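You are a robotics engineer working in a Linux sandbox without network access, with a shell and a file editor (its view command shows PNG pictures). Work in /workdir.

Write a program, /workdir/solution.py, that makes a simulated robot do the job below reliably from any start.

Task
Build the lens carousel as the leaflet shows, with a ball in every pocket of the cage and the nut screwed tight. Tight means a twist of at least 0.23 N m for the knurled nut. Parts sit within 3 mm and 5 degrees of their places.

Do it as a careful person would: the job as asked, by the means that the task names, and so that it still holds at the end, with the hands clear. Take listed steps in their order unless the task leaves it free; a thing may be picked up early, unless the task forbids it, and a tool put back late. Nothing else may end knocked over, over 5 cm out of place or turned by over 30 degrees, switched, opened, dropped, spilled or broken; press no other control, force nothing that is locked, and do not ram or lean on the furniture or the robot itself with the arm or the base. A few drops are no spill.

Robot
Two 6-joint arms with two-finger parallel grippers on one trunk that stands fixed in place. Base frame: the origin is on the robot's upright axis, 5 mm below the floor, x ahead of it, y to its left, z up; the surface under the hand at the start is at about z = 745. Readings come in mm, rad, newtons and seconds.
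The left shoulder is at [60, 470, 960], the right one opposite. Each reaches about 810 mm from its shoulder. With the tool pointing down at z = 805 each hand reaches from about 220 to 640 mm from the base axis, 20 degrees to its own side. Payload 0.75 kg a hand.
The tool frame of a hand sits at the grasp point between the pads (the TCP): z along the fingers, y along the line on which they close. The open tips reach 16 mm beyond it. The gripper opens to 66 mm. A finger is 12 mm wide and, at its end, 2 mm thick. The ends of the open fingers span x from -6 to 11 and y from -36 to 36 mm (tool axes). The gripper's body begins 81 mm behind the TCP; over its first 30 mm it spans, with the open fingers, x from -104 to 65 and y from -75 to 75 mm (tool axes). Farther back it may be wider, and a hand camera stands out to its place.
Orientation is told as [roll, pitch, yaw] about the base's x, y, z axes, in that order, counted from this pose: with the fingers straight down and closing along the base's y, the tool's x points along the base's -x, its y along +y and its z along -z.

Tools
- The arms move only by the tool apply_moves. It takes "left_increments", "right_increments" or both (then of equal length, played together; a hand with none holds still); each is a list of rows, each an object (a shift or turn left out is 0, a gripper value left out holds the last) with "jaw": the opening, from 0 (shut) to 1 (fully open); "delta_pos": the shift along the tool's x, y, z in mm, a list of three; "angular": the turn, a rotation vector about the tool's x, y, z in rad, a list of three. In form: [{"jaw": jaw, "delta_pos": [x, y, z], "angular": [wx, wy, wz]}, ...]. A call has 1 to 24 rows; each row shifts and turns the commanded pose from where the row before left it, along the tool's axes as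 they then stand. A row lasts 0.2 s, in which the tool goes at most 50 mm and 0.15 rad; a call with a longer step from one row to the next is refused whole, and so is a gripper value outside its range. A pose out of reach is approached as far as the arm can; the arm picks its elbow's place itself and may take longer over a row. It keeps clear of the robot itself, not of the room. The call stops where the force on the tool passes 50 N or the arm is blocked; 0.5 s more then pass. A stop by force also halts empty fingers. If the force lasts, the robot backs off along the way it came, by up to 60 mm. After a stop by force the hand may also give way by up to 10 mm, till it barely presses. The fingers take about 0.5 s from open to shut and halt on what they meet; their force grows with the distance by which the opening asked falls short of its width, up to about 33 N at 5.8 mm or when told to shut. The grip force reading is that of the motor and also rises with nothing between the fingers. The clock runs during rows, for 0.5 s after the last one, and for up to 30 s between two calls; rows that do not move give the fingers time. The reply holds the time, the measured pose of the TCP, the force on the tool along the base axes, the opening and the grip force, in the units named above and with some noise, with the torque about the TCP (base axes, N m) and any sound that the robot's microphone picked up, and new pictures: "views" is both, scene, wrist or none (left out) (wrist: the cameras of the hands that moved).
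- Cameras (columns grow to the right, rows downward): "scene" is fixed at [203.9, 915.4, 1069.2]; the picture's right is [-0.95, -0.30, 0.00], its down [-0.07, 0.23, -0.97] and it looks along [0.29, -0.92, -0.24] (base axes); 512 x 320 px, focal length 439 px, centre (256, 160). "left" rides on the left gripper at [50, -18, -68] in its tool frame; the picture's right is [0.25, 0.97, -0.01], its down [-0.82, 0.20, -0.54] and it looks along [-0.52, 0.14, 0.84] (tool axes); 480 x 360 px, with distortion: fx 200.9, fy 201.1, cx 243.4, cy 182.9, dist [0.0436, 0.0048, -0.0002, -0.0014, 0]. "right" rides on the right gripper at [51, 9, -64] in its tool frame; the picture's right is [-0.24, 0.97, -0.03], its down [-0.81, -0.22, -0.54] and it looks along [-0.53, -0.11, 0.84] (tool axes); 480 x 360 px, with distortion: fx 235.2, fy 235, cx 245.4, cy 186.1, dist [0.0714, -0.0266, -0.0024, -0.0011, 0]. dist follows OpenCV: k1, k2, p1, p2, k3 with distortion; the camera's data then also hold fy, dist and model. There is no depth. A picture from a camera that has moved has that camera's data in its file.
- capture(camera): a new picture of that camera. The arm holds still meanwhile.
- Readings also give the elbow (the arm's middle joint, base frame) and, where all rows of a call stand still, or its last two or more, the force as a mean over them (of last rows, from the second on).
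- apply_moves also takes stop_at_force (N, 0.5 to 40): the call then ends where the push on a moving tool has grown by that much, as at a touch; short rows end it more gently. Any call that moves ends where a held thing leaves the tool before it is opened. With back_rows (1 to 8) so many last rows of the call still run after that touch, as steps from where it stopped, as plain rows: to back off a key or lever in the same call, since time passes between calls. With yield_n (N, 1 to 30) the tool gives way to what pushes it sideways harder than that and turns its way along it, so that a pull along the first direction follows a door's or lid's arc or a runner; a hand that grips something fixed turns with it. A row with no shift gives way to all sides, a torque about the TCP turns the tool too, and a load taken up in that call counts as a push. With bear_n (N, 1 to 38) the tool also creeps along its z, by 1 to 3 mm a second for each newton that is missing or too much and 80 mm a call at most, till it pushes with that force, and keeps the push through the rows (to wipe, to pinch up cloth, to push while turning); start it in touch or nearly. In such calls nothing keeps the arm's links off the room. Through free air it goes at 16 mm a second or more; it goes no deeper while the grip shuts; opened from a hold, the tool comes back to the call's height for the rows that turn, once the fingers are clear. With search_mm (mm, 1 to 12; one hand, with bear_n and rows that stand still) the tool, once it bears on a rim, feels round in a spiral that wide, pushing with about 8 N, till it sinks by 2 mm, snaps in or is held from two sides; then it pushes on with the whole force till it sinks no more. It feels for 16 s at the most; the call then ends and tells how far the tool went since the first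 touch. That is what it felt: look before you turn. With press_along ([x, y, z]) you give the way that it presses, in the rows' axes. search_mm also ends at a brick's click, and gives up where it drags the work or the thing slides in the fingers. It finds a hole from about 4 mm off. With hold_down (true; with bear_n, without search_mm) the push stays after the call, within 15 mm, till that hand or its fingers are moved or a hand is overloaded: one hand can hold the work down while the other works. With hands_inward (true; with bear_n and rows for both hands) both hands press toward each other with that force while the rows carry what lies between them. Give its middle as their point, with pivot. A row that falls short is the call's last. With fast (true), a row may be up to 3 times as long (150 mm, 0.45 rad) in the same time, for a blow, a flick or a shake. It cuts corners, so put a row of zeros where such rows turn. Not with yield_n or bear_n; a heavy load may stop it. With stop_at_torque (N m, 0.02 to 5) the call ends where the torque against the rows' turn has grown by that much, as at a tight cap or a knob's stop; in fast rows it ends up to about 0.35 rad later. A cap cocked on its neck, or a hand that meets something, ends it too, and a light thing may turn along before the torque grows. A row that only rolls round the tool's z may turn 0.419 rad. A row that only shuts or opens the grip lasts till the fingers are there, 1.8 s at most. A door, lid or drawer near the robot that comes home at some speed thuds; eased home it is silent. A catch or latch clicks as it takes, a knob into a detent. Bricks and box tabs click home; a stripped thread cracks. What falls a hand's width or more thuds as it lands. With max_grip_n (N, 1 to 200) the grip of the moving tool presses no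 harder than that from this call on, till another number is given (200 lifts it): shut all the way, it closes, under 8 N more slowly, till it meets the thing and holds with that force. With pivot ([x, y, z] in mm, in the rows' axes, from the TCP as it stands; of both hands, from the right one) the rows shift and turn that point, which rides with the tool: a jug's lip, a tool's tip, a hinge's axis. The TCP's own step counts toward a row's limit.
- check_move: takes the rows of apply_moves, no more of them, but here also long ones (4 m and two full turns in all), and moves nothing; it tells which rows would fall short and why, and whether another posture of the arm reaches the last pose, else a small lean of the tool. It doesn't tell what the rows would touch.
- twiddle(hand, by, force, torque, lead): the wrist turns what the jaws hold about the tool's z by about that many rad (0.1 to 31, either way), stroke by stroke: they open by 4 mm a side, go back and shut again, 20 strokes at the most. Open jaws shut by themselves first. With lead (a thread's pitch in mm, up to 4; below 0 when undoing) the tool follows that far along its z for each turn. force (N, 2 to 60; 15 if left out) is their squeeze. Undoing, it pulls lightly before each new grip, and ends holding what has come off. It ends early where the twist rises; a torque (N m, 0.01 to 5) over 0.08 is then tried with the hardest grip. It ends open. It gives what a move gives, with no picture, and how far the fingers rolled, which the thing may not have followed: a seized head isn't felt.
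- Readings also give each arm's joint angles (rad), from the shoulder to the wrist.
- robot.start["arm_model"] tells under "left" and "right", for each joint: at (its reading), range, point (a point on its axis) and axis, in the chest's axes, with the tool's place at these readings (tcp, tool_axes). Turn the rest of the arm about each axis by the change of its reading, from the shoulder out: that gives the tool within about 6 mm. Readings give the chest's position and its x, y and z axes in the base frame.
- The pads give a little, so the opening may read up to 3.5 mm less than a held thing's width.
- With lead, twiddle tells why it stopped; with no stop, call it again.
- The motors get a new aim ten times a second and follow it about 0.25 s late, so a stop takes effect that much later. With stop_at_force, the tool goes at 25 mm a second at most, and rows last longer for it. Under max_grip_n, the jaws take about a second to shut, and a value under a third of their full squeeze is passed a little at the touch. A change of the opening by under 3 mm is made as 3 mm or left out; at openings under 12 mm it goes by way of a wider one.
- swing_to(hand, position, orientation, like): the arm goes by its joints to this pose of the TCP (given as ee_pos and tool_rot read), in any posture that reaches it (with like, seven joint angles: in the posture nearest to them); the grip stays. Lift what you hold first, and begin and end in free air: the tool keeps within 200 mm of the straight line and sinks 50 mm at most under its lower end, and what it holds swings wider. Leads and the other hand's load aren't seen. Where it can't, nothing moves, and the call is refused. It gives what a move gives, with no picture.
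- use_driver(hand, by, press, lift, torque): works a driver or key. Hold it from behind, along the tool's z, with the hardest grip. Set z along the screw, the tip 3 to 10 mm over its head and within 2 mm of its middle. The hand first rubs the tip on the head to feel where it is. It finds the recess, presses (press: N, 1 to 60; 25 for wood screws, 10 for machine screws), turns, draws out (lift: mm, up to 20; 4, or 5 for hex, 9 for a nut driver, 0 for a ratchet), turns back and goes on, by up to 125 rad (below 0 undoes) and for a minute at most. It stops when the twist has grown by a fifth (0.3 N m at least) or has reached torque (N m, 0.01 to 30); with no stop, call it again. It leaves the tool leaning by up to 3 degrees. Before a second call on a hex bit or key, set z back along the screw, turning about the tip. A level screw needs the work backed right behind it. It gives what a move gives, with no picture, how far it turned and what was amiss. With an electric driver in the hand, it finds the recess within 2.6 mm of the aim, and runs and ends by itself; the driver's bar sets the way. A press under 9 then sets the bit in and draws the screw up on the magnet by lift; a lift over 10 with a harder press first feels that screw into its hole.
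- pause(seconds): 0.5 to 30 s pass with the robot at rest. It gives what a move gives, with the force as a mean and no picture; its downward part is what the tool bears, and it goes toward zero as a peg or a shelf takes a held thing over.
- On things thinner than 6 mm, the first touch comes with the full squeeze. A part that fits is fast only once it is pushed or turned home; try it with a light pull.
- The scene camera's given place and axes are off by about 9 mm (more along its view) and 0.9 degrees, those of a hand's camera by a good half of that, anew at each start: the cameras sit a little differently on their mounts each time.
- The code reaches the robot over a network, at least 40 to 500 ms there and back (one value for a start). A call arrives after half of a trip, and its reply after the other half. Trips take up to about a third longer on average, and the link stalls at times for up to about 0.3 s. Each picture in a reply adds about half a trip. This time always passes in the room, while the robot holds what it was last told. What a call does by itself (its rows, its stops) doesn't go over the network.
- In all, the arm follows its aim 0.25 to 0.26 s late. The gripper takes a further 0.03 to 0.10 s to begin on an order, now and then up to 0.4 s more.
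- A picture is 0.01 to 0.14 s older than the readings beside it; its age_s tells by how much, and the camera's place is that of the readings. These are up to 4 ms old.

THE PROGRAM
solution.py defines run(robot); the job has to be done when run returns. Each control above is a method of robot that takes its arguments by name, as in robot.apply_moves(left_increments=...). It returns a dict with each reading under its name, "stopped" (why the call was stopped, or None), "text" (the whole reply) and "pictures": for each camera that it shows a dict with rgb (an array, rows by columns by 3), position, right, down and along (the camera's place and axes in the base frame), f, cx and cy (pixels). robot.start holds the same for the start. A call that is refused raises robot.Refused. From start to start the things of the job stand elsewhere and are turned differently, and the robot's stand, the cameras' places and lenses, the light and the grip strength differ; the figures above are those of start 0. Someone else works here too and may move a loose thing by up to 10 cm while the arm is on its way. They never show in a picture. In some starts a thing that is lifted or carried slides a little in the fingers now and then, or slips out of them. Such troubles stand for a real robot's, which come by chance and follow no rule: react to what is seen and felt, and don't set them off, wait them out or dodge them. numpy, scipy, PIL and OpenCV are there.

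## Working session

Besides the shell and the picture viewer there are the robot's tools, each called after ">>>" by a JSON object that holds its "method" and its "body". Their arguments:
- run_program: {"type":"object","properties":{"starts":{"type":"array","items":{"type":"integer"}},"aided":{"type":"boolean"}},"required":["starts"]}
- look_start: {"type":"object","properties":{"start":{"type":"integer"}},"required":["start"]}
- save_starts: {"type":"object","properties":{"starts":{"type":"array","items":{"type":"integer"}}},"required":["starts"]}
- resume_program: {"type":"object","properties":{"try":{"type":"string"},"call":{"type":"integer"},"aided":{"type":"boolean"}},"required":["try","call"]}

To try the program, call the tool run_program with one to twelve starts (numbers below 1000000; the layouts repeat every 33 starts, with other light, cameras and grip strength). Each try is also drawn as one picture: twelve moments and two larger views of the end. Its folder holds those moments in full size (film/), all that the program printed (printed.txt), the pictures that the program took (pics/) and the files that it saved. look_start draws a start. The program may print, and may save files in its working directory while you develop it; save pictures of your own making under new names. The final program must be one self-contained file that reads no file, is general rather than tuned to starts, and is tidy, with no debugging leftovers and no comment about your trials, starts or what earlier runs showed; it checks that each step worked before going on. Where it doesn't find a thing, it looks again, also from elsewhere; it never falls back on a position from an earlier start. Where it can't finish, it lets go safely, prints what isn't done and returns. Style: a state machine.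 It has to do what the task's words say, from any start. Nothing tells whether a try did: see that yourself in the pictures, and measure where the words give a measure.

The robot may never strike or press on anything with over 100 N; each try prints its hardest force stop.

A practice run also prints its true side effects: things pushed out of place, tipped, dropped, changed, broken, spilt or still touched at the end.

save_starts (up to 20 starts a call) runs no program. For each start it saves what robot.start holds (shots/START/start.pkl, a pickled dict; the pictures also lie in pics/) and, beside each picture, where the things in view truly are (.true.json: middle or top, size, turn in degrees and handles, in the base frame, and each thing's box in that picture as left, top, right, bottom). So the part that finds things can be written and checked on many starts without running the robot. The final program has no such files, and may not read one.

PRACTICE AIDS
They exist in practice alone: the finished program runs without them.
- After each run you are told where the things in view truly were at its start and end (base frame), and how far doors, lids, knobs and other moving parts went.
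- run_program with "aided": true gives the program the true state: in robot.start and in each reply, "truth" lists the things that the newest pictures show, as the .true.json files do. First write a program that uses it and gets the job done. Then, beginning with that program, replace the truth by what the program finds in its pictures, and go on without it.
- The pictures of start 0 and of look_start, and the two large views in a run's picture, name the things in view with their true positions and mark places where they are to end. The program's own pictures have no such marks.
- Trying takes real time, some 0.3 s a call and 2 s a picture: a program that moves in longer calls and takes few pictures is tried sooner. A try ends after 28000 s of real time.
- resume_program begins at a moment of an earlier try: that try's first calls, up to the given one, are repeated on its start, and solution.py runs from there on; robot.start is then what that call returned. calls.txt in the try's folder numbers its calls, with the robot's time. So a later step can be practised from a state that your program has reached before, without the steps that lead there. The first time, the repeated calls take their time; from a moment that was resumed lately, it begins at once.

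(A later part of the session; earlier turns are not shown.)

```bash
cd /workdir && cat src/f_job.py
```

```text
# ---------------------------------------------------------------- the job

# Where the left hand takes its survey pictures: x, y, z, heading and lean. The right one mirrors them.
SURVEY = np.array([(270, 130, 980, -0.3, 0.0), (350, 30, 950, -0.8, 0.1), (440, 140, 930, -0.4, 0.1),
                   (260, 240, 920, -0.5, 0.0), (400, 280, 990, 0.3, 0.0), (470, 330, 925, -0.5, 0.15),
                   (270, 380, 950, 0.1, 0.0), (450, 480, 930, 0.4, 0.0), (300, 520, 960, -0.3, 0.0)])
SPINDLE_TOP, BUSH_TOP, BOSS_TOP = BASE.height, SEATS[BUSH] + BUSH.height, SEATS[BUSH]
# The rims that each part has to pass on its way down, and the height at which it is let go.
GATES = {RACE: ([BOSS_TOP], None), BUSH: ([SPINDLE_TOP], 25), CAGE: ([SPINDLE_TOP, BUSH_TOP], 24.5),
         DISC: ([SPINDLE_TOP, BUSH_TOP], 39), PLATTER: ([SPINDLE_TOP, BUSH_TOP], 41),
         WASHER: ([SPINDLE_TOP], 72), NUT: ([SPINDLE_TOP], None)}
PITCH = 1.25
SNUG, TIGHT = 0.1, 0.23  # N m
MOST_TROUBLES, MOST_SURVEYS, MOST_SLIDES, MOST_NUDGES, MOST_STEPS = 25, 5, 6, 4, 400
FAILED_MEASUREMENTS = (ArithmeticError, LookupError, ValueError, cv2.error)  # as when a view shows too little


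class Assembly:
    """The state machine: each state does one step and returns the state that follows."""

    def __init__(self, robot):
        self.robot = robot
        self.hands = [Hand(robot, "right"), Hand(robot, "left")]
        self.hand, self.scene = self.hands[0], None
        self.part = self.plan = None  # the part in work and how it is held
        self.hint = None  # where the part that is wanted next was last known to be
        self.searched, self.taken = [], []  # the spots where it has been sought, and the parts as they were picked up
        self.doubt = None  # a pocket that has to be felt
        self.watched = None  # the base as the parked hand last saw it
        self.surveys = self.slides = self.nudges = self.troubles = 0
        self.snug = False
        self.twist = None  # that the nut has held, once it is tight

    def run(self):
        state, steps = self.survey, 0
        while state and self.troubles < MOST_TROUBLES and steps < MOST_STEPS:
            log('==', state.__name__, self.hand.arm.side, self.scene and self.scene.missing[:1] and self.scene.missing[0].name, self.hand.arm.reply['time'], len(_CALLS))  #D
            state, steps = self.attempt(state), steps + 1
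        if self.scene:
            if self.attempt(self.recover) == self.release:
                self.attempt(self.release)
            for hand in self.hands:
                self.attempt(hand.park)
        self.report()

    def attempt(self, state):
        try:
            return state()
        except (Trouble, self.robot.Refused, *FAILED_MEASUREMENTS) as trouble:
            log('!! TROUBLE', trouble, '' if isinstance(trouble, Trouble) else 'BUG ' + __import__('traceback').format_exc())  #D
            self.troubles += 1
            work = self.scene.missing[0].name if self.scene and self.scene.missing else "carousel"
            print(f"Setback with the {work} in {state.__name__}: {trouble}")
            if not self.scene:
                return self.survey
            return self.release if state == self.recover else self.recover

    def report(self):
        undone = [f"the {kind.name} is not in place" for kind in (self.scene.missing if self.scene else SEATS)]
        undone += ["the nut is not tight"] * (self.twist is None)
        if undone:
            print("Not done: " + "; ".join(undone))
        else:
            print(f"The carousel is built and the nut is tightened to {self.twist:.2f} N m.")

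    @property
    def other(self):
        return self.hands[self.hand is self.hands[0]]

    @property
    def nearest(self):
        """The hand that stands nearest to the base; in a close call, the one in use."""
        foot = self.scene.base.foot
        return min(self.hands, key=lambda hand: flat(foot - hand.arm.shoulder) - 15 * (hand is self.hand))

    def use(self, hand):
        self.hands[hand is self.hands[0]].park()
        self.hand = hand

    def survey(self):
        """Looks over the whole table with both hands, each time from a little elsewhere."""
        shifted = SURVEY + np.random.default_rng(self.surveys).uniform(-1, 1, SURVEY.shape) * [20, 25, 10, 0.2, 0]
        self.surveys += 1
        if self.surveys > MOST_SURVEYS:
            return None
        views = []
        if not self.scene:
            self.hands[1].arm.move(SURVEY[-1, :3], attitude(0.0))
        for hand in self.hands:
            if self.scene:
                self.use(hand)
            hand.arm.set_jaw(FULL_OPENING)
            for x, y, z, heading, lean in shifted[::-hand.arm.sign]:
                go = hand.travel if self.scene else hand.arm.move
                go(np.array([x, y * hand.arm.sign, z]), attitude(heading * hand.arm.sign, lean))
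                views.append(hand.camera.look())
            if self.surveys == 1:
                hand.camera.fit_mount(views[-len(SURVEY):])
        for view in views:
            view.update()
        if not self.scene:
            spots = calibrate([hand.arm for hand in self.hands], views)
            for hand in self.hands:
                hand.camera.fit_cast(views, leaflet_points(spots, TABLE_HEIGHTS.mean()))
            self.scene = self.hands[0].scene = self.hands[1].scene = Scene(TopView(views, *TABLE_AREA, 1.6), spots)
            log('  base', self.scene.base.foot, self.scene.size * 170, truth('base'))  #D
        elif not self.scene.find_stack(TopView(views, *TABLE_AREA, 1.6)):
            return self.survey
        self.scene.find_loose(self.scene.top)
        self.search_from(self.hint)
        return self.change_hands

    def change_hands(self):
        """Goes on with the hand that is nearest to the base."""
        self.use(self.nearest)
        return self.inspect

    def awkwardness(self, spots, allowance=0.0):
        """How much the hands would have to lean to work at these spots; the nut needs one upright."""
        excess = np.array([flat(spots - hand.arm.shoulder - hand.arm.error[6:]) for hand in self.hands])
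        excess -= WRIST_REACH + allowance
        return (np.clip(excess / 216 - 0.05, 0, None) ** 2).sum(0) + 0.02 * np.clip(excess.min(0) + 40, 0, None)

    def fetch_base(self):
        """Slides the base over bare table if it stands too far from the hands."""
        scene, base = self.scene, self.scene.base
        shifts = lattice(*[np.arange(-160, 161, 5.0)] * 2, [0])
        room = sample(scene.room, scene.top.pixels(base.foot + np.linspace(0, 1, 20)[:, None, None] * shifts))
        shifts = shifts[room.min(0) >= min(BASE.radius * scene.size + 9, room[0, 0] - 1)]
        costs = self.awkwardness(base.foot + shifts) + 0.0003 * flat(shifts)
        if costs.min() > self.awkwardness(base.foot, 12) - 0.04 or self.slides == MOST_SLIDES:
            return self.choose if scene.missing else self.screw
        if self.hand is not self.nearest:
            return self.change_hands
        self.slides += 1
        hand, arm, shift = self.hand, self.hand.arm, shifts[costs.argmin()]
        log('  shift', shift, [flat(base.foot + shift - h.arm.shoulder).round() for h in self.hands])  #D
        handle = [part for part in scene.built() if part.kind in (BASE, BUSH, DISC, PLATTER)][-1]
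        tip, axes = hold_pose(handle, *hand.stance(handle, LEANS, lift=70, stack=False)[1:])
        hand.close_on(handle, tip, axes)
        hand.check_grip(handle)
        arm.move(*arm.within_reach(tip + shift, axes), step=10, learn=0, slack=60)
        if flat(arm.tip - arm.goal[0]) > 12:
            arm.move(at_height(1.7 * arm.goal[0] - 0.7 * arm.tip, tip[2]), step=10, learn=0, slack=60)
            arm.relax()
        scene.base = base.moved(at_height(arm.tip - tip, 0))
        hand.let_go(14)
        return self.inspect

    def inspect(self):
        """Looks closely at the carousel: where it stands and whether the next part is seated on it."""
        scene, before, views = self.scene, self.scene.base.foot, self.hand.study_stack()
        if NUT in scene.stack:
            scene.stack.remove(NUT)
        kind = scene.missing[0]
        expected = kind is not BALL and all(part.kind not in (kind, TOPPLED) for part in scene.loose)
        if not scene.locate_stack(views, [scene.seat(kind)] * expected):
            fallen = scene.find_propped(kind, views) if expected else []
            scene.loose += fallen
            return self.choose if fallen else self.survey
        if flat(scene.base.foot - before) > 25:
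            return self.inspect
        if kind is BALL:
            self.doubt = scene.doubtful_pocket(views)
            if self.doubt:
                return self.feel_pocket if self.hand is self.nearest else self.change_hands
        else:
            self.part = scene.seated(kind, views)
        if scene.filled.all() if kind is BALL else self.part:
            scene.stack.append(kind)
            scene.loose = [part for part in scene.loose if part.kind is not kind]
            self.search_from(None)
            if kind is CAGE:
                scene.read_cage(views)
        elif expected and self.hand is not self.nearest:
            return self.change_hands
        elif expected:
            self.part = scene.hanging(kind, views)
            if plausible(self.part):
                return self.free
            scene.loose += scene.find_propped(kind, views)
        return self.fetch_base

    def free(self):
        """Decides what to do about a part that hangs above its seat; at last it is taken off again."""
        kind = self.part.kind
        wedged = kind in ON_BUSH and self.part.foot[2] < self.scene.seat(kind, BUSH_TOP - 4).foot[2]
        if self.nudges < MOST_NUDGES and (wedged or kind is RACE):
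            self.nudges += 1
            return self.press_home if wedged else self.nudge
        self.nudges = 0
        self.scene.loose.append(self.part)
        return self.fetch_base

    def press_home(self):
        """Pushes a part that is wedged on the bush down with the open fingertips."""
        hand, seat = self.hand, self.scene.seat(self.part.kind)
        tip, axes = hold_pose(seat, *hand.stance(seat, LEANS, lift=70, stack=False)[1:])
        hand.arm.set_jaw(62 * self.scene.size)
        hand.travel(tip + (self.part.foot[2] - seat.foot[2] + 20) * UP, axes)
        hand.arm.settle(hand.arm.goal[0], 2.5, 4)
        hand.arm.move(tip - 2 * UP, step=6, learn=0, press=6, slack=60)
        hand.rise(100)
        return self.inspect

    def feel_pocket(self):
        """Shuts the fingers over a pocket to learn whether it holds a ball."""
        hand, (index, seen) = self.hand, self.doubt
        ball = self.scene.ball_seats()[index].moved(3.5 * UP)
        hand.close_on(ball, *hold_pose(ball, *hand.stance(ball.moved(6 * UP), LEANS)[1:]))
        self.scene.note_pocket(index, seen, hand.arm.opening > 5)
        hand.let_go(8)
        return self.inspect

    def nudge(self):
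        """Pushes a race that hangs on the boss toward the middle, so that it drops."""
        scene, hand = self.scene, self.hand
        outward = direction(bearing(self.part.foot - scene.base.foot))
        rim = scene.base.foot + scene.size * (RACE.radius * outward + 13.3 * UP)
        ends = [Part(BALL, rim + way * outward, 1.0) for way in (flat(self.part.foot - scene.base.foot) + 12, -5)]
        plan = hand.stance(max(ends, key=lambda end: flat(end.foot - hand.arm.shoulder)), LEANS, stack=False)[1:]
        (start, axes), (finish, _) = (hold_pose(end, *plan) for end in ends)
        hand.arm.set_jaw(0)
        hand.travel(start + 20 * UP, axes)
        hand.arm.descend(start)
        hand.arm.move(finish, step=4, learn=0)
        hand.arm.move(start, step=10, learn=0)
        hand.rise(100)
        return self.inspect

    def route(self, hand, part, drawbacks=None):
        """How a hand best takes a part so that it can also set it down: cost, heading, lean and side."""
        scene = self.scene
        if part.kind is TOPPLED:
            return hand.stance_across(part)
        if part.kind is BALL:
            take = hand.stance(part, LEANS, drawbacks=drawbacks)
            return (take[0] + self.best_pocket(hand)[0], *take[1:])
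        best = np.inf, 0, 0, 1
        for lean, side in lattice(LEANS, (1, -1) if part.kind is RACE else (1,)):
            if 2 * lean ** 2 < best[0]:
                take = hand.stance(part, [lean], [side], drawbacks=drawbacks)
                give = hand.stance(scene.seat(part.kind), [lean], [side], 110 - SEATS[part.kind], stack=False)
                best = min(best, (take[0] + give[0], *take[1:]))
        return best

    def best_pocket(self, hand):
        """The empty pocket that is farthest from the hand: cost, heading, lean and side, and the seat."""
        seats = [seat for seat, filled in zip(self.scene.ball_seats(), self.scene.filled) if not filled]
        seat = max(seats, key=lambda seat: flat(seat.foot - hand.arm.shoulder))
        return (*hand.stance(seat.moved(9 * UP), LEANS), seat)

    def choose(self):
        """Picks the next part and the hand for it."""
        kind = self.scene.missing[0]
        leads = [part for part in self.scene.loose if part.kind in (kind, TOPPLED)]
        if not leads:
            return self.search
        self.part = min(leads, key=self.scene.tries)
        costs = [self.route(hand, self.part)[0] - 0.03 * (hand is self.hand) for hand in self.hands]
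        log('  costs', costs)  #D
        if min(costs) == np.inf or self.scene.tries(self.part) >= MOST_TRIES:
            self.scene.loose.remove(self.part)
            self.scene.tried.append(self.part)
            return self.choose
        if self.hands[np.argmin(costs)] is not self.hand:
            self.use(self.hands[np.argmin(costs)])
            return self.sight_base
        return self.sight_base if kind in ON_BUSH else self.take

    def sight_base(self):
        """Measures the base anew with the hand that is to set the part on it."""
        before = self.scene.base.foot
        found = self.scene.locate_stack(self.hand.study_stack())
        if self.part.kind in ON_BUSH:
            self.watched = self.scene.measure_stack([self.other.camera.look()], upright=0.5)
        return self.take if found and flat(self.scene.base.foot - before) < 12 else self.inspect

    def search(self):
        """Looks closely for the next part at the likeliest spot that has not been searched yet."""
        scene, kind = self.scene, self.scene.missing[0]
        company = [part.foot for part in scene.loose + self.taken if (part.kind in (BALL, PLATTER)) == (kind is BALL)]
        hint = np.mean(company or [scene.base.foot], 0) if self.hint is None else self.hint
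        spots = at_height(hint, scene.table + 9) + lattice(np.arange(-550, 551, 110), np.arange(-1120, 1121, 140), [0])
        for spot in sorted(spots, key=lambda spot: flat(spot - hint)):
            spans = [flat(spot - hand.arm.shoulder) - 100 * (hand is self.hand) for hand in self.hands]
            if (scene.on_table(spot) > 0 and min(spans) < 700 and flat(spot - hint) < 150 + 200 * self.surveys
                    and all(flat(spot - other) > 50 for other in self.searched)):
                self.searched.append(spot)
                self.use(self.hands[np.argmin(spans)])
                scene.loose += scene.find_near(kind, self.hand.study(spot, 175), spot)
                log('  search', spot, [(p.foot.round().tolist(), round(p.score, 2)) for p in scene.loose if p.kind is kind], truth('l ball' if kind is BALL else kind.name)[-3:])  #D
                return self.choose
        return self.survey

    def search_from(self, hint):
        """Has the next search begin anew, at a given place or among the other parts."""
        self.hint, self.searched = hint, []

    def take(self):
        """Looks closely at the next part and picks it up."""
        scene, hand, lead = self.scene, self.hand, self.part
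        swing = (0.0, 0.5, -0.5)[scene.tries(lead)]
        scene.tried.append(lead)
        distance, others = 115 + 0.6 * lead.kind.radius, scene.near(lead)
        views = hand.study(lead.middle, distance, swing)
        part = pin_down(lead, views, others)
        if part.kind is BALL and plausible(part) and not seen_twice(part, views, others):
            log('  again', part.foot, part.score)  #D
            views += hand.study(part.middle, distance, swing, spread=10)
            part = pin_down(part, views, others)
        log('  close', part.kind.name, part.foot, 'd', part.foot - lead.foot, np.degrees(part.tilt), part.score, 'lead', lead.score, sorted(truth('l ball' if part.kind is BALL else part.kind.name), key=lambda t: flat(t[:3] - part.foot))[:1])  #D
        scene.loose.remove(lead)
        if not plausible(part, 0.8 if swing and part.kind is not BALL else 1.0) or scene.pocketed(part):
            if plausible(lead, 1.5 if lead.kind is BALL else 1.1) and not self.searched:
                self.search_from(lead.foot)
            if lead.kind in (WASHER, NUT):
                scene.loose += scene.find_near(lead.kind, views, lead.foot)
            return self.choose
        scene.loose.insert(0, part)
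        cost, *self.plan = self.route(hand, part, hand.drawbacks(part, views, swing))
        log('  plan', cost, np.array(self.plan) * 100)  #D
        if cost == np.inf:
            raise Trouble(f"the {part.kind.name} is out of reach")
        self.search_from(part.foot)
        # The race is held by its upper edge so that it can enter the boss; if that has failed, it is taken deeper.
        deeper = 2.0 * (part.kind is RACE and sum(other.kind is RACE for other in scene.tried) > 1)
        tip, axes = hold_pose(part, *self.plan)
        hand.pick(part, tip - deeper * UP, axes)
        self.taken.append(part)
        if part.kind is NUT and part.tilt > 0.4:
            return self.lay_flat
        return {BALL: self.drop_in, TOPPLED: self.stand_up}.get(part.kind, self.thread_on)

    def stand_up(self):
        """Stands the toppled bush on the bare table; if it is not held for that, lays it down so that it can be."""
        scene, hand = self.scene, self.hand
        lean = righting_lean(self.taken[-1].axes[:, 2] @ hand.source[1])
        for spot in scene.bare_spots(np.array([390, 250 * hand.arm.sign, 0])):
            if lean is None:
                bush = toppled(spot + BUSH.radius * UP, 0.0, scene.size)
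                cost, *plan = hand.stance(bush, self.plan[1:2],
                                          drawbacks=lambda pose: hand.stance_across(hand.carried(pose))[0])
                bush = hand.carried(hold_pose(bush, *plan))
            else:
                bush = Part(BUSH, spot, scene.size)
                cost, *plan = hand.stance(bush, [lean])
            if cost < REGRIP:
                log('  stand', spot, cost, np.array(plan) * 100, lean)  #D
                self.search_from(spot)
                hand.set_down(bush, attitude(*plan[:2]))
                return self.choose
        raise Trouble("there is no room to stand the bush up")

    def lay_flat(self):
        """Sets a nut that leaned steeply on an edge down beside it, where it can be taken squarely."""
        hand, leaning = self.hand, self.taken[-1]
        floor = max(self.scene.table + 2, leaning.surface()[:, 2].min())
        foot = at_height(leaning.foot + 28 * direction(bearing(leaning.axes[:, 2])), floor)
        nut = Part(NUT, foot, leaning.size)
        cost, heading, lean, _ = hand.stance(nut, [self.plan[1]])
        if cost == np.inf or self.scene.on_table(foot) < NUT.radius:
            log('  no room', cost, self.scene.on_table(foot))  #D
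            return self.thread_on
        hand.source = nut, attitude(heading, lean)
        hand.travel(*hand.pose_for(foot + 20 * UP, hand.source[1]), step=20)
        hand.put_back()
        return self.choose

    def bring(self, foot, axes, step):
        """Carries the load to a place over the base; returns the view there, or None if the base has moved away."""
        scene, hand, before = self.scene, self.hand, self.scene.base.foot
        hand.travel(*hand.pose_for(foot, axes), step=step)
        view = hand.check_load()
        if hand.load.kind in ON_BUSH:
            # These hide the base from their own hand, but the other one sees whether it has moved.
            seen = scene.measure_stack([self.other.camera.look()], [hand.carried()], upright=0.5)
            if seen and self.watched and flat(seen.foot - self.watched.foot) > 5:
                scene.base, self.watched = scene.base.moved(at_height(seen.foot - self.watched.foot, 0)), seen
        elif not scene.locate_stack([view], [hand.carried()], upright=0.5):
            raise Trouble("the base is not to be seen")
        return view if flat(scene.base.foot - before) < 12 else None

    def drop_in(self):
        """Sets the ball into an empty pocket."""
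        scene, hand = self.scene, self.hand
        _, heading, lean, _, seat = self.best_pocket(hand)
        view = self.bring(seat.foot + 32 * UP, attitude(heading, lean), 16)
        if not view:
            return self.drop_in
        scene.read_cage([view], [hand.carried()])
        index = np.argmin([flat(other.foot - seat.foot) + 999 * filled
                           for other, filled in zip(scene.ball_seats(), scene.filled)])
        tip = hand.pose_for(scene.ball_seats()[index].foot)[0]
        tip[2] = scene.table + scene.size * (SEATS[CAGE] + CAGE.tubes[0][3]) + 2 + 5.6 * abs(np.sin(lean))
        hand.arm.settle(tip + 8 * UP)
        if hand.arm.descend(tip) > 5:
            raise Trouble("the ball does not go into its pocket")
        hand.check_grip(hand.load)
        hand.let_go(5)
        scene.note_pocket(index, 1.0, True)
        self.search_from(None)
        return self.inspect

    def thread_on(self):
        """Brings the part over the spindle and feels it down to its seat."""
        scene, hand, kind = self.scene, self.hand, self.hand.load.kind
        (_, lean, side), (gates, release) = self.plan, GATES[kind]
        for _ in range(3):
            heading = hand.stance(scene.seat(kind), [lean], [side], 110 - SEATS[kind], stack=False)[1]
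            if self.bring(scene.seat(kind, SPINDLE_TOP + 20).foot, attitude(heading, lean), 25):
                hand.arm.move(*hand.pose_for(scene.seat(kind, SPINDLE_TOP + 12).foot, attitude(heading, lean)))
                if all(self.pass_gate(scene.seat(kind, height).foot) for height in gates):
                    break
        else:
            raise Trouble(f"the {kind.name} does not go on")
        hand.source = None  # lifting it now might draw the bush out with it
        if release:
            hand.lower(scene.seat(kind, release).foot[2])
            log('  lowered', hand.carried().foot - scene.seat(kind).foot)  #D
        self.search_from(scene.base.foot)
        if kind is RACE:
            hand.load = None
            hand.arm.set_jaw(hand.arm.opening + 5)
            hand.arm.move(hand.arm.tip + 2 * UP, learn=0)
        hand.let_go(12 if kind is RACE else 7)
        return self.inspect

    def pass_gate(self, gate):
        """Gets the load's bore over a rim of the carousel."""
        hand, arm, kind = self.hand, self.hand.arm, self.hand.load.kind
        if kind is NUT:
            # It sinks so little that the spindle's height has to be known by touch.
            beside = min(gate + np.outer([7, -7], arm.goal[1][:, 1]), key=lambda point: flat(point - arm.shoulder))
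            arm.settle(hand.pose_for(beside + 5 * UP)[0])
            arm.move(*hand.pose_for(beside), step=5, learn=0, press=8)
            log('  touch', hand.carried().foot - gate)  #D
            gate = at_height(gate, hand.carried().foot[2])
            arm.move(*hand.pose_for(at_height(beside, gate[2] + 8)), learn=0)
        arm.settle(hand.pose_for(gate + 5 * UP)[0], 1.0, 2.5)
        if kind is RACE:
            # The inner finger lands on the boss, so the race can only be rubbed into its lead-in.
            hand.feel_past(gate, 1.5, 4)
            arm.move(*hand.pose_for(gate), learn=0, press=flat(gate - arm.shoulder) / 55)
            return True
        return hand.feel_past(gate, 2.2 if kind.wide else 1.5)

    def reach_nut(self):
        """Lowers the upright hand round the nut on the spindle."""
        hand, arm = self.hand, self.hand.arm
        tip, axes = hold_pose(self.part, bearing(self.part.foot - arm.shoulder), 0)
        arm.set_jaw(jaw_opening(self.part))
        hand.travel(tip + 25 * UP, axes)
        arm.settle(tip + 16 * UP, 2.5, 4)
        arm.move(tip, step=10, learn=SIDEWAYS_ONLY)

    def grip_nut(self):
        """Takes the nut anew with the wrist rolled back, ready for a stroke."""
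        arm = self.hand.arm
        if arm.bend.any():
            arm.relax()
        arm.set_jaw(jaw_opening(self.part))
        arm.roll_back()
        tip, axes = hold_pose(self.part, bearing(-arm.pose()[1][:, 0]), 0)
        arm.goal = tip + TIP[0] * axes[:, 0], axes
        arm.settle(arm.goal[0], 1.2, 2.0)
        arm.set_jaw(0)
        self.hand.check_grip(self.part)

    def stroke(self):
        """Turns the nut by nearly a full turn; True if it gets snug on the way."""
        arm = self.hand.arm
        self.grip_nut()
        arm.move(arm.tip, learn=0, press=3)
        try:
            arm.roll(5.7, 0.24, stop_at_torque=2 * SNUG)
            snug = arm.reading("ft_torque")[2] > SNUG and arm.feel("ft_torque", 3) > SNUG
        except Trouble:
            snug = True
        log('  roll', arm.q[5], arm.reading("ft_torque")[2], arm.tip, arm.reading("force"))  #D
        tip, axes = arm.pose()
        height = max(self.part.foot[2] - 0.9 * PITCH, self.scene.seat(NUT).foot[2])
        self.part = replace(self.part, foot=at_height(tip - TIP[0] * axes[:, 0], height))
        return snug

    def screw(self):
        """Runs the nut down, stroke by stroke, until it is snug."""
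        if self.hand is not self.nearest:
            return self.change_hands
        arm = self.hand.arm
        self.reach_nut()
        if self.snug and self.part.foot[2] < self.scene.seat(NUT).foot[2] + 5:
            return self.tighten
        if self.snug:
            # It binds high on the thread, so it is undone a little before the next strokes.
            self.snug = False
            arm.set_jaw(0)
            arm.roll(-2.4)
            raise Trouble("the nut binds on the thread")
        self.snug = any(self.stroke() for _ in range(12))
        arm.set_jaw(jaw_opening(self.part))
        self.hand.rise(100)
        arm.note_roll()
        return self.inspect

    def tighten(self):
        """Turns the nut tight while pressing on it, so that the base does not turn along."""
        arm, self.snug = self.hand.arm, False
        for push, margin in ((18, 0.12), (25, 0.12), (30, 0.06)):
            self.grip_nut()
            rest, tip = arm.feel("force", 3), arm.tip
            for press in range(8, 70, 6):
                arm.move(tip, learn=0, press=press)
                if arm.feel("force", 1) - rest > push:
                    break
            for _ in range(25):
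                arm.roll(0.025)
                twist = arm.feel("ft_torque", 1)
                log('  tighten', arm.q[5] * 100, twist, arm.tip, arm.reading('force'))  #D
                if twist > TIGHT + margin and (held := arm.feel("ft_torque", 5)) > TIGHT + margin:
                    self.twist = held
                    return None
        raise Trouble("the nut does not get tight")

    def recover(self):
        """Frees the hand: what it still holds goes back to where it lay."""
        hand = self.hand
        if not (hand.load and hand.source and hand.holds(hand.load)):
            return self.release()
        if hand.load.kind in HEAVY:
            hand.lifting_reach -= 25
        hand.put_back()
        return self.inspect

    def release(self):
        """Lets go where the hand is and draws it clear."""
        hand = self.hand
        if hand.load:
            self.search_from(hand.carried().foot)
        if hand.arm.bend.any():
            hand.arm.relax()
        hand.let_go(10)
        return self.inspect


def run(robot):
    Assembly(robot).run()
```

```bash
cd /workdir && cat src/d_scene.py
```

```text
# ---------------------------------------------------------------- the table

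# The order of assembly, and the height of each part's foot over the table once it is seated.
SEATS = {RACE: 16.0, BUSH: 22.0, CAGE: 22.0, BALL: 20.5, DISC: 36.5, PLATTER: 39.0, WASHER: 65.5, NUT: 68.5}
ON_BUSH = CAGE, DISC, PLATTER
TABLE_AREA = (170, -620), (800, 740)
TABLE_HEIGHTS = np.arange(720, 770, 8)
LEAFLET_WIDTH = 415.0
PERCHES = np.array([0, 9, 16])  # heights at which things lie: the table, a board, rails or a peg
SPARKLE_LIMIT = 0.43  # between an empty pocket and a filled one
MOST_TRIES = 3  # at one place, between two surveys


def leaflet_points(spots, table, width=0.0):
    """Points wherever a leaflet of this width may be, from the spots of its print that were seen above the table."""
    spots = spots[(spots[:, 2] > table + 55) & (spots[:, 2] < table + 300) & (flat(spots) < 1000)]
    if len(spots) < 30:
        return spots
    corners = spots[np.random.default_rng(0).integers(len(spots), size=(200, 3))]
    faces = np.cross(corners[:, 1] - corners[:, 0], corners[:, 2] - corners[:, 0]) + 1e-9
    faces /= np.linalg.norm(faces, axis=1, keepdims=True)
    inside = abs(spots @ faces.T - (corners[:, 0] * faces).sum(1)) < 4
    best = inside.sum(0).argmax()
    spots, sideways = spots[inside[:, best]], direction(bearing(faces[best]) + np.pi / 2)
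    uphill, middle = np.cross(faces[best], sideways), spots.mean(0)
    if abs(uphill[2]) < 0.3:
        return spots
    extent = (spots - middle) @ sideways
    margin, heights = max(width - np.ptp(extent), 0), np.arange(0, 280, 12) + table - middle[2]
    grid = lattice(np.linspace(extent.min() - margin, extent.max() + margin, 42), heights)
    return middle + grid @ [sideways, uphill / uphill[2]]


class Scene:
    """Where things are: the base, the parts stacked on it, the loose parts and the leaflet."""

    def __init__(self, top, spots):
        guesses = top.candidates(BASE, TABLE_HEIGHTS, np.arange(0.9, 1.11, 0.02), 3)
        bases = [base for base in (confirm(guess, top.views, grow=0.03) for guess in guesses) if plausible(base)]
        if not bases:
            raise Trouble("the base is not to be seen")
        self.base = max(bases, key=lambda base: base.score)
        self.size, self.top = self.base.size, top
        self.leaflet, self.printed = leaflet_points(spots, self.table, LEAFLET_WIDTH), leaflet_points(spots, self.table)
        self.outline = self.table_outline()
        top.planes.clear()
        self.stack, self.loose = [], []
        self.tried = []  # the parts that a hand has gone for since the last survey
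        self.leeway = 5.0  # how far beyond the table's outline a part may seem to lie
        self.room = None
        self.cage_axes, self.filled = np.eye(3), np.zeros(POCKETS, bool)
        self.sparkle_limits = np.full(POCKETS, SPARKLE_LIMIT)

    @property
    def table(self):
        return self.base.foot[2]

    @property
    def missing(self):
        return [kind for kind in SEATS if kind not in self.stack]

    def seat(self, kind, height=None):
        """The part as it sits on the base, or with its foot at the given height on the spindle."""
        foot = self.base.world((SEATS[kind] if height is None else height) * UP)
        return Part(kind, foot, self.size, self.cage_axes if kind is CAGE else np.eye(3))

    def ball_seats(self):
        cage = self.seat(CAGE)
        return [self.seat(BALL).moved(at_height(middle - cage.foot, 0)) for middle in cage.world(cage.pockets())]

    def built(self):
        balls = [ball for ball, filled in zip(self.ball_seats(), self.filled) if filled]
        return [self.base] + [self.seat(kind) for kind in self.stack if kind is not BALL] + balls

    def obstacles(self, without=None, stack=True):
        parts = self.built() * stack + [part for part in self.loose if part is not without]
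        return np.vstack([self.leaflet, self.base.foot - 20 * UP] + [part.surface() for part in parts])

    def measure_stack(self, views, others=(), upright=3.0, guess=None):
        """Fits the base with all that is seated on it, also farther off where it fits badly; None if it is not seen."""
        layers = [(BASE, 0)] + [(kind, SEATS[kind]) for kind in self.stack if kind is not BALL]
        whole = Kind("stack", tuple((*tube[:2], tube[2] + z, tube[3] + z) for kind, z in layers for tube in kind.tubes),
                     tuple((radius, height + z) for kind, z in layers for radius, height in kind.rims))
        others = [*others, *(part for part in self.built() if part.kind is BALL),
                  *(part for part in self.loose if flat(part.foot - self.base.foot) < 100)]
        stack = Part(whole, self.base.foot if guess is None else at_height(guess, self.table), self.size)
        views = best_views(stack, views)

        def near(start):
            start = snap(start, views, shifts_within(6, upright, 1.5), others)
            return fit(start, views, others, rise=upright / 3, reaches=(3, 2, 1.5))

        found = near(stack)
        if found.score < 0.55:
            found = max(found, near(snap(stack, views, shifts_within(120, 0, 2.5))), key=lambda part: part.score)
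        log('  stack', found.foot, 'moved', found.foot - self.base.foot, found.score, truth('base'))  #D
        return found if found.score > 0.38 else None

    def locate_stack(self, views, others=(), upright=3.0, guess=None):
        """Notes where the base stands; False if it is not seen."""
        found = self.measure_stack(views, others, upright, guess)
        if found:
            self.base = replace(self.base, foot=found.foot)
        return bool(found)

    def seam(self, views):
        """The share of the boss's rim along which the thin, dark gap to a seated race shows."""
        radii = 33.1 + np.array([-2, -1, -0.5, 0, 0.5, 1, 2])[:, None, None]
        rings = self.base.world(radii * direction(np.arange(44) * np.pi / 22) + SEATS[BUSH] * UP)
        dark = []
        for view in views:
            pixels = view.pixels(rings)
            brightness = view.tones(pixels)[..., 0]
            shown = sample(view.clear, pixels).all(0) & ~self.base.hides(rings[3] + UP, view.eye)
            dark += list((brightness[[0, -1]].min(0) - brightness[1:-1].min(0))[shown] > 0.03)
        log('  seam', np.mean(dark or 0), truth('race'))  #D
        return np.mean(dark or 0)

    def seated(self, kind, views):
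        """The part as it is seen in its seat, or None; the nut may be anywhere on the thread."""
        seat = self.seat(kind, 72 if kind is NUT else None)
        if face_match(seat, views) < 0.5 or (kind is RACE and self.seam(views) < 0.72):
            return None
        sideways, upright = (5.0, 11.0) if kind is NUT else (4.0, 4.5)
        part = snap(seat, views, shifts_within(1.5, upright, 0.75), self.built())
        if kind is CAGE:
            part = turned_to_pockets(part, views)
        part = fit(part, views, self.built(), 1, 1, 0.03 * kind.wide, reaches=(2, 1.5))
        miss = part.foot - seat.foot
        log('  seat?', kind.name, miss, np.degrees(part.tilt), part.score, colour_match(part, views, self.built()), truth(kind.name))  #D
        looks_right = part.score + 0.2 * colour_match(part, views, self.built()) > 0.58
        return part if looks_right and np.hypot(flat(miss) / sideways, (miss[2] - 0.8) / upright) < 1 else None

    def hanging(self, kind, views):
        """The best match for a part that has got stuck on its way down to its seat."""
        heights = [SEATS[BUSH]] if kind is RACE else np.arange(BASE.height, SEATS[kind], -13)
        parts = [confirm(self.seat(kind, height), views, self.built(), 9, 9) for height in heights]
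        log('  stuck?', [((p.foot - self.seat(kind).foot).round(), round(p.score, 2)) for p in parts])  #D
        return max(parts, key=lambda part: part.score)

    def find_propped(self, kind, views):
        """A wide part that has fallen and leans on the spindle or the stack's rim, as a list of one or none."""
        rests = (0.6 * kind.radius, 45, 0.66), (0.75 * kind.radius, 45, 0.52), (kind.radius + 35, 22, 0.28)
        guesses = [Part(kind, self.base.world(distance * direction(angle) + height * UP), self.size,
                        turn(tilt * direction(angle + np.pi / 2)))
                   for distance, height, tilt in rests for angle in np.arange(20) * np.pi / 10 if kind in ON_BUSH]
        found = [confirm(snap(guess, views, shifts_within(21, 14, 3)), views) for guess in guesses]
        log('  propped?', sorted([(round(float(p.score), 2), (p.foot - self.base.foot).astype(int).tolist(), round(np.degrees(p.tilt))) for p in found])[::-1][:3], truth(kind.name))  #D
        return surest([part for part in found if self.tries(part) < MOST_TRIES], 0.85)

    def find_stack(self, top):
        """Looks for the base, with all that is on it, all over the table."""
        self.top, self.leeway = top, self.leeway + 150
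        kind = PLATTER if PLATTER in self.stack else replace(BASE, rims=BASE.rims[:1] * 2, colours=((72, 15, WOOD),))
        guesses = top.candidates(kind, [self.table + self.size * SEATS.get(kind, 0)], [self.size], 3)
        return any(self.locate_stack(top.views, guess=guess.foot) for guess in [self.base] + guesses)

    def read_cage(self, views, others=()):
        """Measures how the seated cage is turned; its pockets keep their numbers."""
        cage = turned_to_pockets(self.seat(CAGE), views)
        self.cage_axes = fit(cage, views, [*others, self.seat(BUSH)], 0.5, 0.5, reaches=(3, 2)).axes

    def doubtful_pocket(self, views):
        """A pocket that does not look as filled or as empty as it is believed to be, with its sparkle, or None."""
        self.read_cage(views)
        seen = np.array([sparkle(ball, views, [self.base, self.seat(BUSH)], float(filled))
                         for ball, filled in zip(self.ball_seats(), self.filled)])
        log('  pockets', ' '.join(f'{int(100 * v)}{"*" * any(flat(np.array(t[:2]) - truth("cage")[0][:2] - (b.foot - self.base.foot)[:2]) < 7 for t in truth("l ball") if truth("cage"))}' for v, b in zip(seen, self.ball_seats())))  #D
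        doubts = np.flatnonzero((seen > self.sparkle_limits) != self.filled)
        return (doubts[0], seen[doubts[0]]) if len(doubts) else None

    def note_pocket(self, index, seen, filled):
        """Takes over what was felt in a pocket that looked so; the same look raises no doubt again."""
        self.filled[index] = filled
        self.sparkle_limits[index] = min(SPARKLE_LIMIT, 0.7 * seen) if filled else max(SPARKLE_LIMIT, 1.3 * seen)

    def find(self, kind, top, perches=PERCHES):
        """Loose parts of a kind that show in a top view, the surest first."""
        wanted = POCKETS - self.filled.sum() if kind is BALL else 1
        known = self.built() + [part for part in self.loose if part.kind is not BALL or kind is BALL]
        guesses = top.candidates(kind, self.table + self.size * perches, [self.size], 200)
        found = []
        for guess in [guess for guess in guesses if self.may_lie(guess, known)][:400 // kind.radius]:
            part = confirm(guess, top.views, self.near(guess))
            if plausible(part, 0.6 if kind is BALL else 0.85) and self.may_lie(part, known):
                found.append(part)
        found.sort(key=lambda part: -part.score)
        return [part for rank, part in enumerate(found) if self.may_lie(part, found[:rank])][:wanted]

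    def may_lie(self, part, others):
        """Whether a part is in the open on the table, neither in nor under another, and not tried in vain."""
        column = part.world(np.arange(min(part.kind.height, 6), 40, 3)[:, None] * UP)
        return (self.on_table(part.foot) > -self.leeway and part.foot[0] > PLATFORM_FRONT
                and not self.screened(part.foot) and not self.pocketed(part) and self.tries(part) < MOST_TRIES
                and all(other.distance(column).min() > 0 for other in others))

    def pocketed(self, part):
        seats = self.ball_seats() if part.kind is BALL and CAGE in self.stack else []
        return any(flat(part.foot - seat.foot) < 14 for seat in seats)

    def find_near(self, kind, views, spot):
        """Loose parts of a kind in close views of a spot, also on top of the wide parts there."""
        found = self.find(kind, TopView(views, spot - 85 - kind.radius, spot + 85 + kind.radius, 1.1))
        for shelf in self.built() + self.loose:
            if not found and shelf.kind.wide and flat(shelf.foot - spot) < 90:
                tops = (shelf.foot[2] - self.table) / self.size + np.array(shelf.kind.tubes)[:2, 3]
                found = [part for part in self.find(kind, TopView(views, shelf.foot - 110, shelf.foot + 110, 1.1), tops)
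                         if shelf.distance(part.foot) < 3 + kind.radius / 3 and plausible(part)]
        if not found and flat(spot - self.base.foot) < 150:
            found = self.find_propped(kind, views)
        return self.find_toppled(views, spot) if kind is BUSH and not found else found

    def find_toppled(self, views, spot):
        """The bush lying on its side in close views of a spot, as a list of one or none."""
        spot, known = at_height(spot, self.table), self.built() + self.loose
        shifts = lattice(*[np.arange(-85, 86, 2.0)] * 2, np.arange(4, 32, 4.5))
        bronze = np.sum([likeness(view.tones(view.pixels(spot + shifts)), BRONZE) for view in views], 0) > 0.9
        shifts = shifts[bronze & (np.min([part.distance(spot + shifts) for part in known], 0) > 3)]
        if not len(shifts):
            return []
        guesses = [snap(toppled(spot, heading, self.size), views, shifts) for heading in np.arange(16) * np.pi / 16]
        found = [part for part in (confirm(guess, views) for guess in guesses) if self.may_lie(part, known)]
        log('  toppled?', sorted([(round(float(p.score), 2), p.middle.astype(int).tolist(), round(np.degrees(bearing(p.axes[:, 2])))) for p in found])[::-1][:3], truth('bush'))  #D
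        return surest(found)

    def near(self, part):
        others = [other for other in self.built() + self.loose if other is not part]
        return [other for other in others if flat(other.foot - part.foot) < 130]

    def tries(self, part):
        return sum(other.kind is part.kind and flat(other.foot - part.foot) < 11 for other in self.tried)

    def screened(self, point):
        """Whether the point lies under or behind the leaflet, where only its print can look like a part."""
        way = point - np.arange(0, 150, 10)[:, None] * direction(bearing(point))
        return (flat(self.printed[self.printed[:, 2] > self.table + 30, None] - way) < 9).any()

    def find_loose(self, top):
        """Looks for all parts that are still needed; one that does not show is taken to lie where it did."""
        before, self.loose, self.tried = self.loose, [], []
        for kind in sorted(self.missing, key=lambda kind: -kind.radius):
            self.loose += self.find(kind, top) or [part for part in before if part.kind is kind]
            log('  found', kind.name, [(p.foot.round().astype(int).tolist(), round(p.score, 2)) for p in self.loose if p.kind is kind])  #D
        self.room = self.free_room()
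        top.planes.clear()

    def ground(self):
        """How the top view's tones differ from those of the table round the base, its edges and its coverage."""
        tones, edges, seen = self.top.plane(self.table + 2)
        return tones - np.median(sample(tones, self.top.pixels(self.base.world(circle(100, 0)[0]))), 0), edges, seen

    def table_outline(self):
        change, _, seen = self.ground()
        alike = (abs(change) < [0.7, 0.1, 0.2]).all(2) & seen
        alike = cv2.morphologyEx(alike, cv2.MORPH_OPEN, np.ones((17, 17)))
        return (cv2.convexHull(np.argwhere(alike)) * self.top.cell + self.top.low).astype(np.float32)

    def on_table(self, point):
        """How far inside the table's edge the point lies."""
        return cv2.pointPolygonTest(self.outline, (float(point[0]), float(point[1])), True)

    def bare_spots(self, point):
        """Spots of the table with room for a small part and the fingers, the nearest to the point first."""
        spots = lattice(np.arange(395, 600, 30), np.arange(-600, 600, 30), [self.table])
        room = np.min([sample(self.room, self.top.pixels(spots)),
                       cKDTree(self.obstacles()[:, :2]).query(spots[:, :2])[0]], 0)
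        return sorted(spots[room > 45], key=lambda spot: flat(spot - point))

    def free_room(self):
        """A map of how far each spot of the bare table is from its edge and from all but the base."""
        change, edges, seen = self.ground()
        grid = np.moveaxis(np.indices(seen.shape), 0, -1) * self.top.cell + self.top.low
        distance = flat(grid - self.base.foot[:2]) / self.size
        bare = (change @ [0, 1, 0.6] < 0.2) & (seen > 0) & ((np.hypot(*edges) < 0.6) | (distance < 135))
        bare = cv2.morphologyEx(bare.astype(np.uint8), cv2.MORPH_CLOSE, np.ones((2, 2))) | (distance < BASE.radius + 12)
        for part in self.loose:
            bare &= flat(grid - part.foot[:2]) > part.kind.radius * self.size
        return self.top.cell * cv2.distanceTransform(np.pad(bare, 1), cv2.DIST_L2, 5)[1:-1, 1:-1]
```

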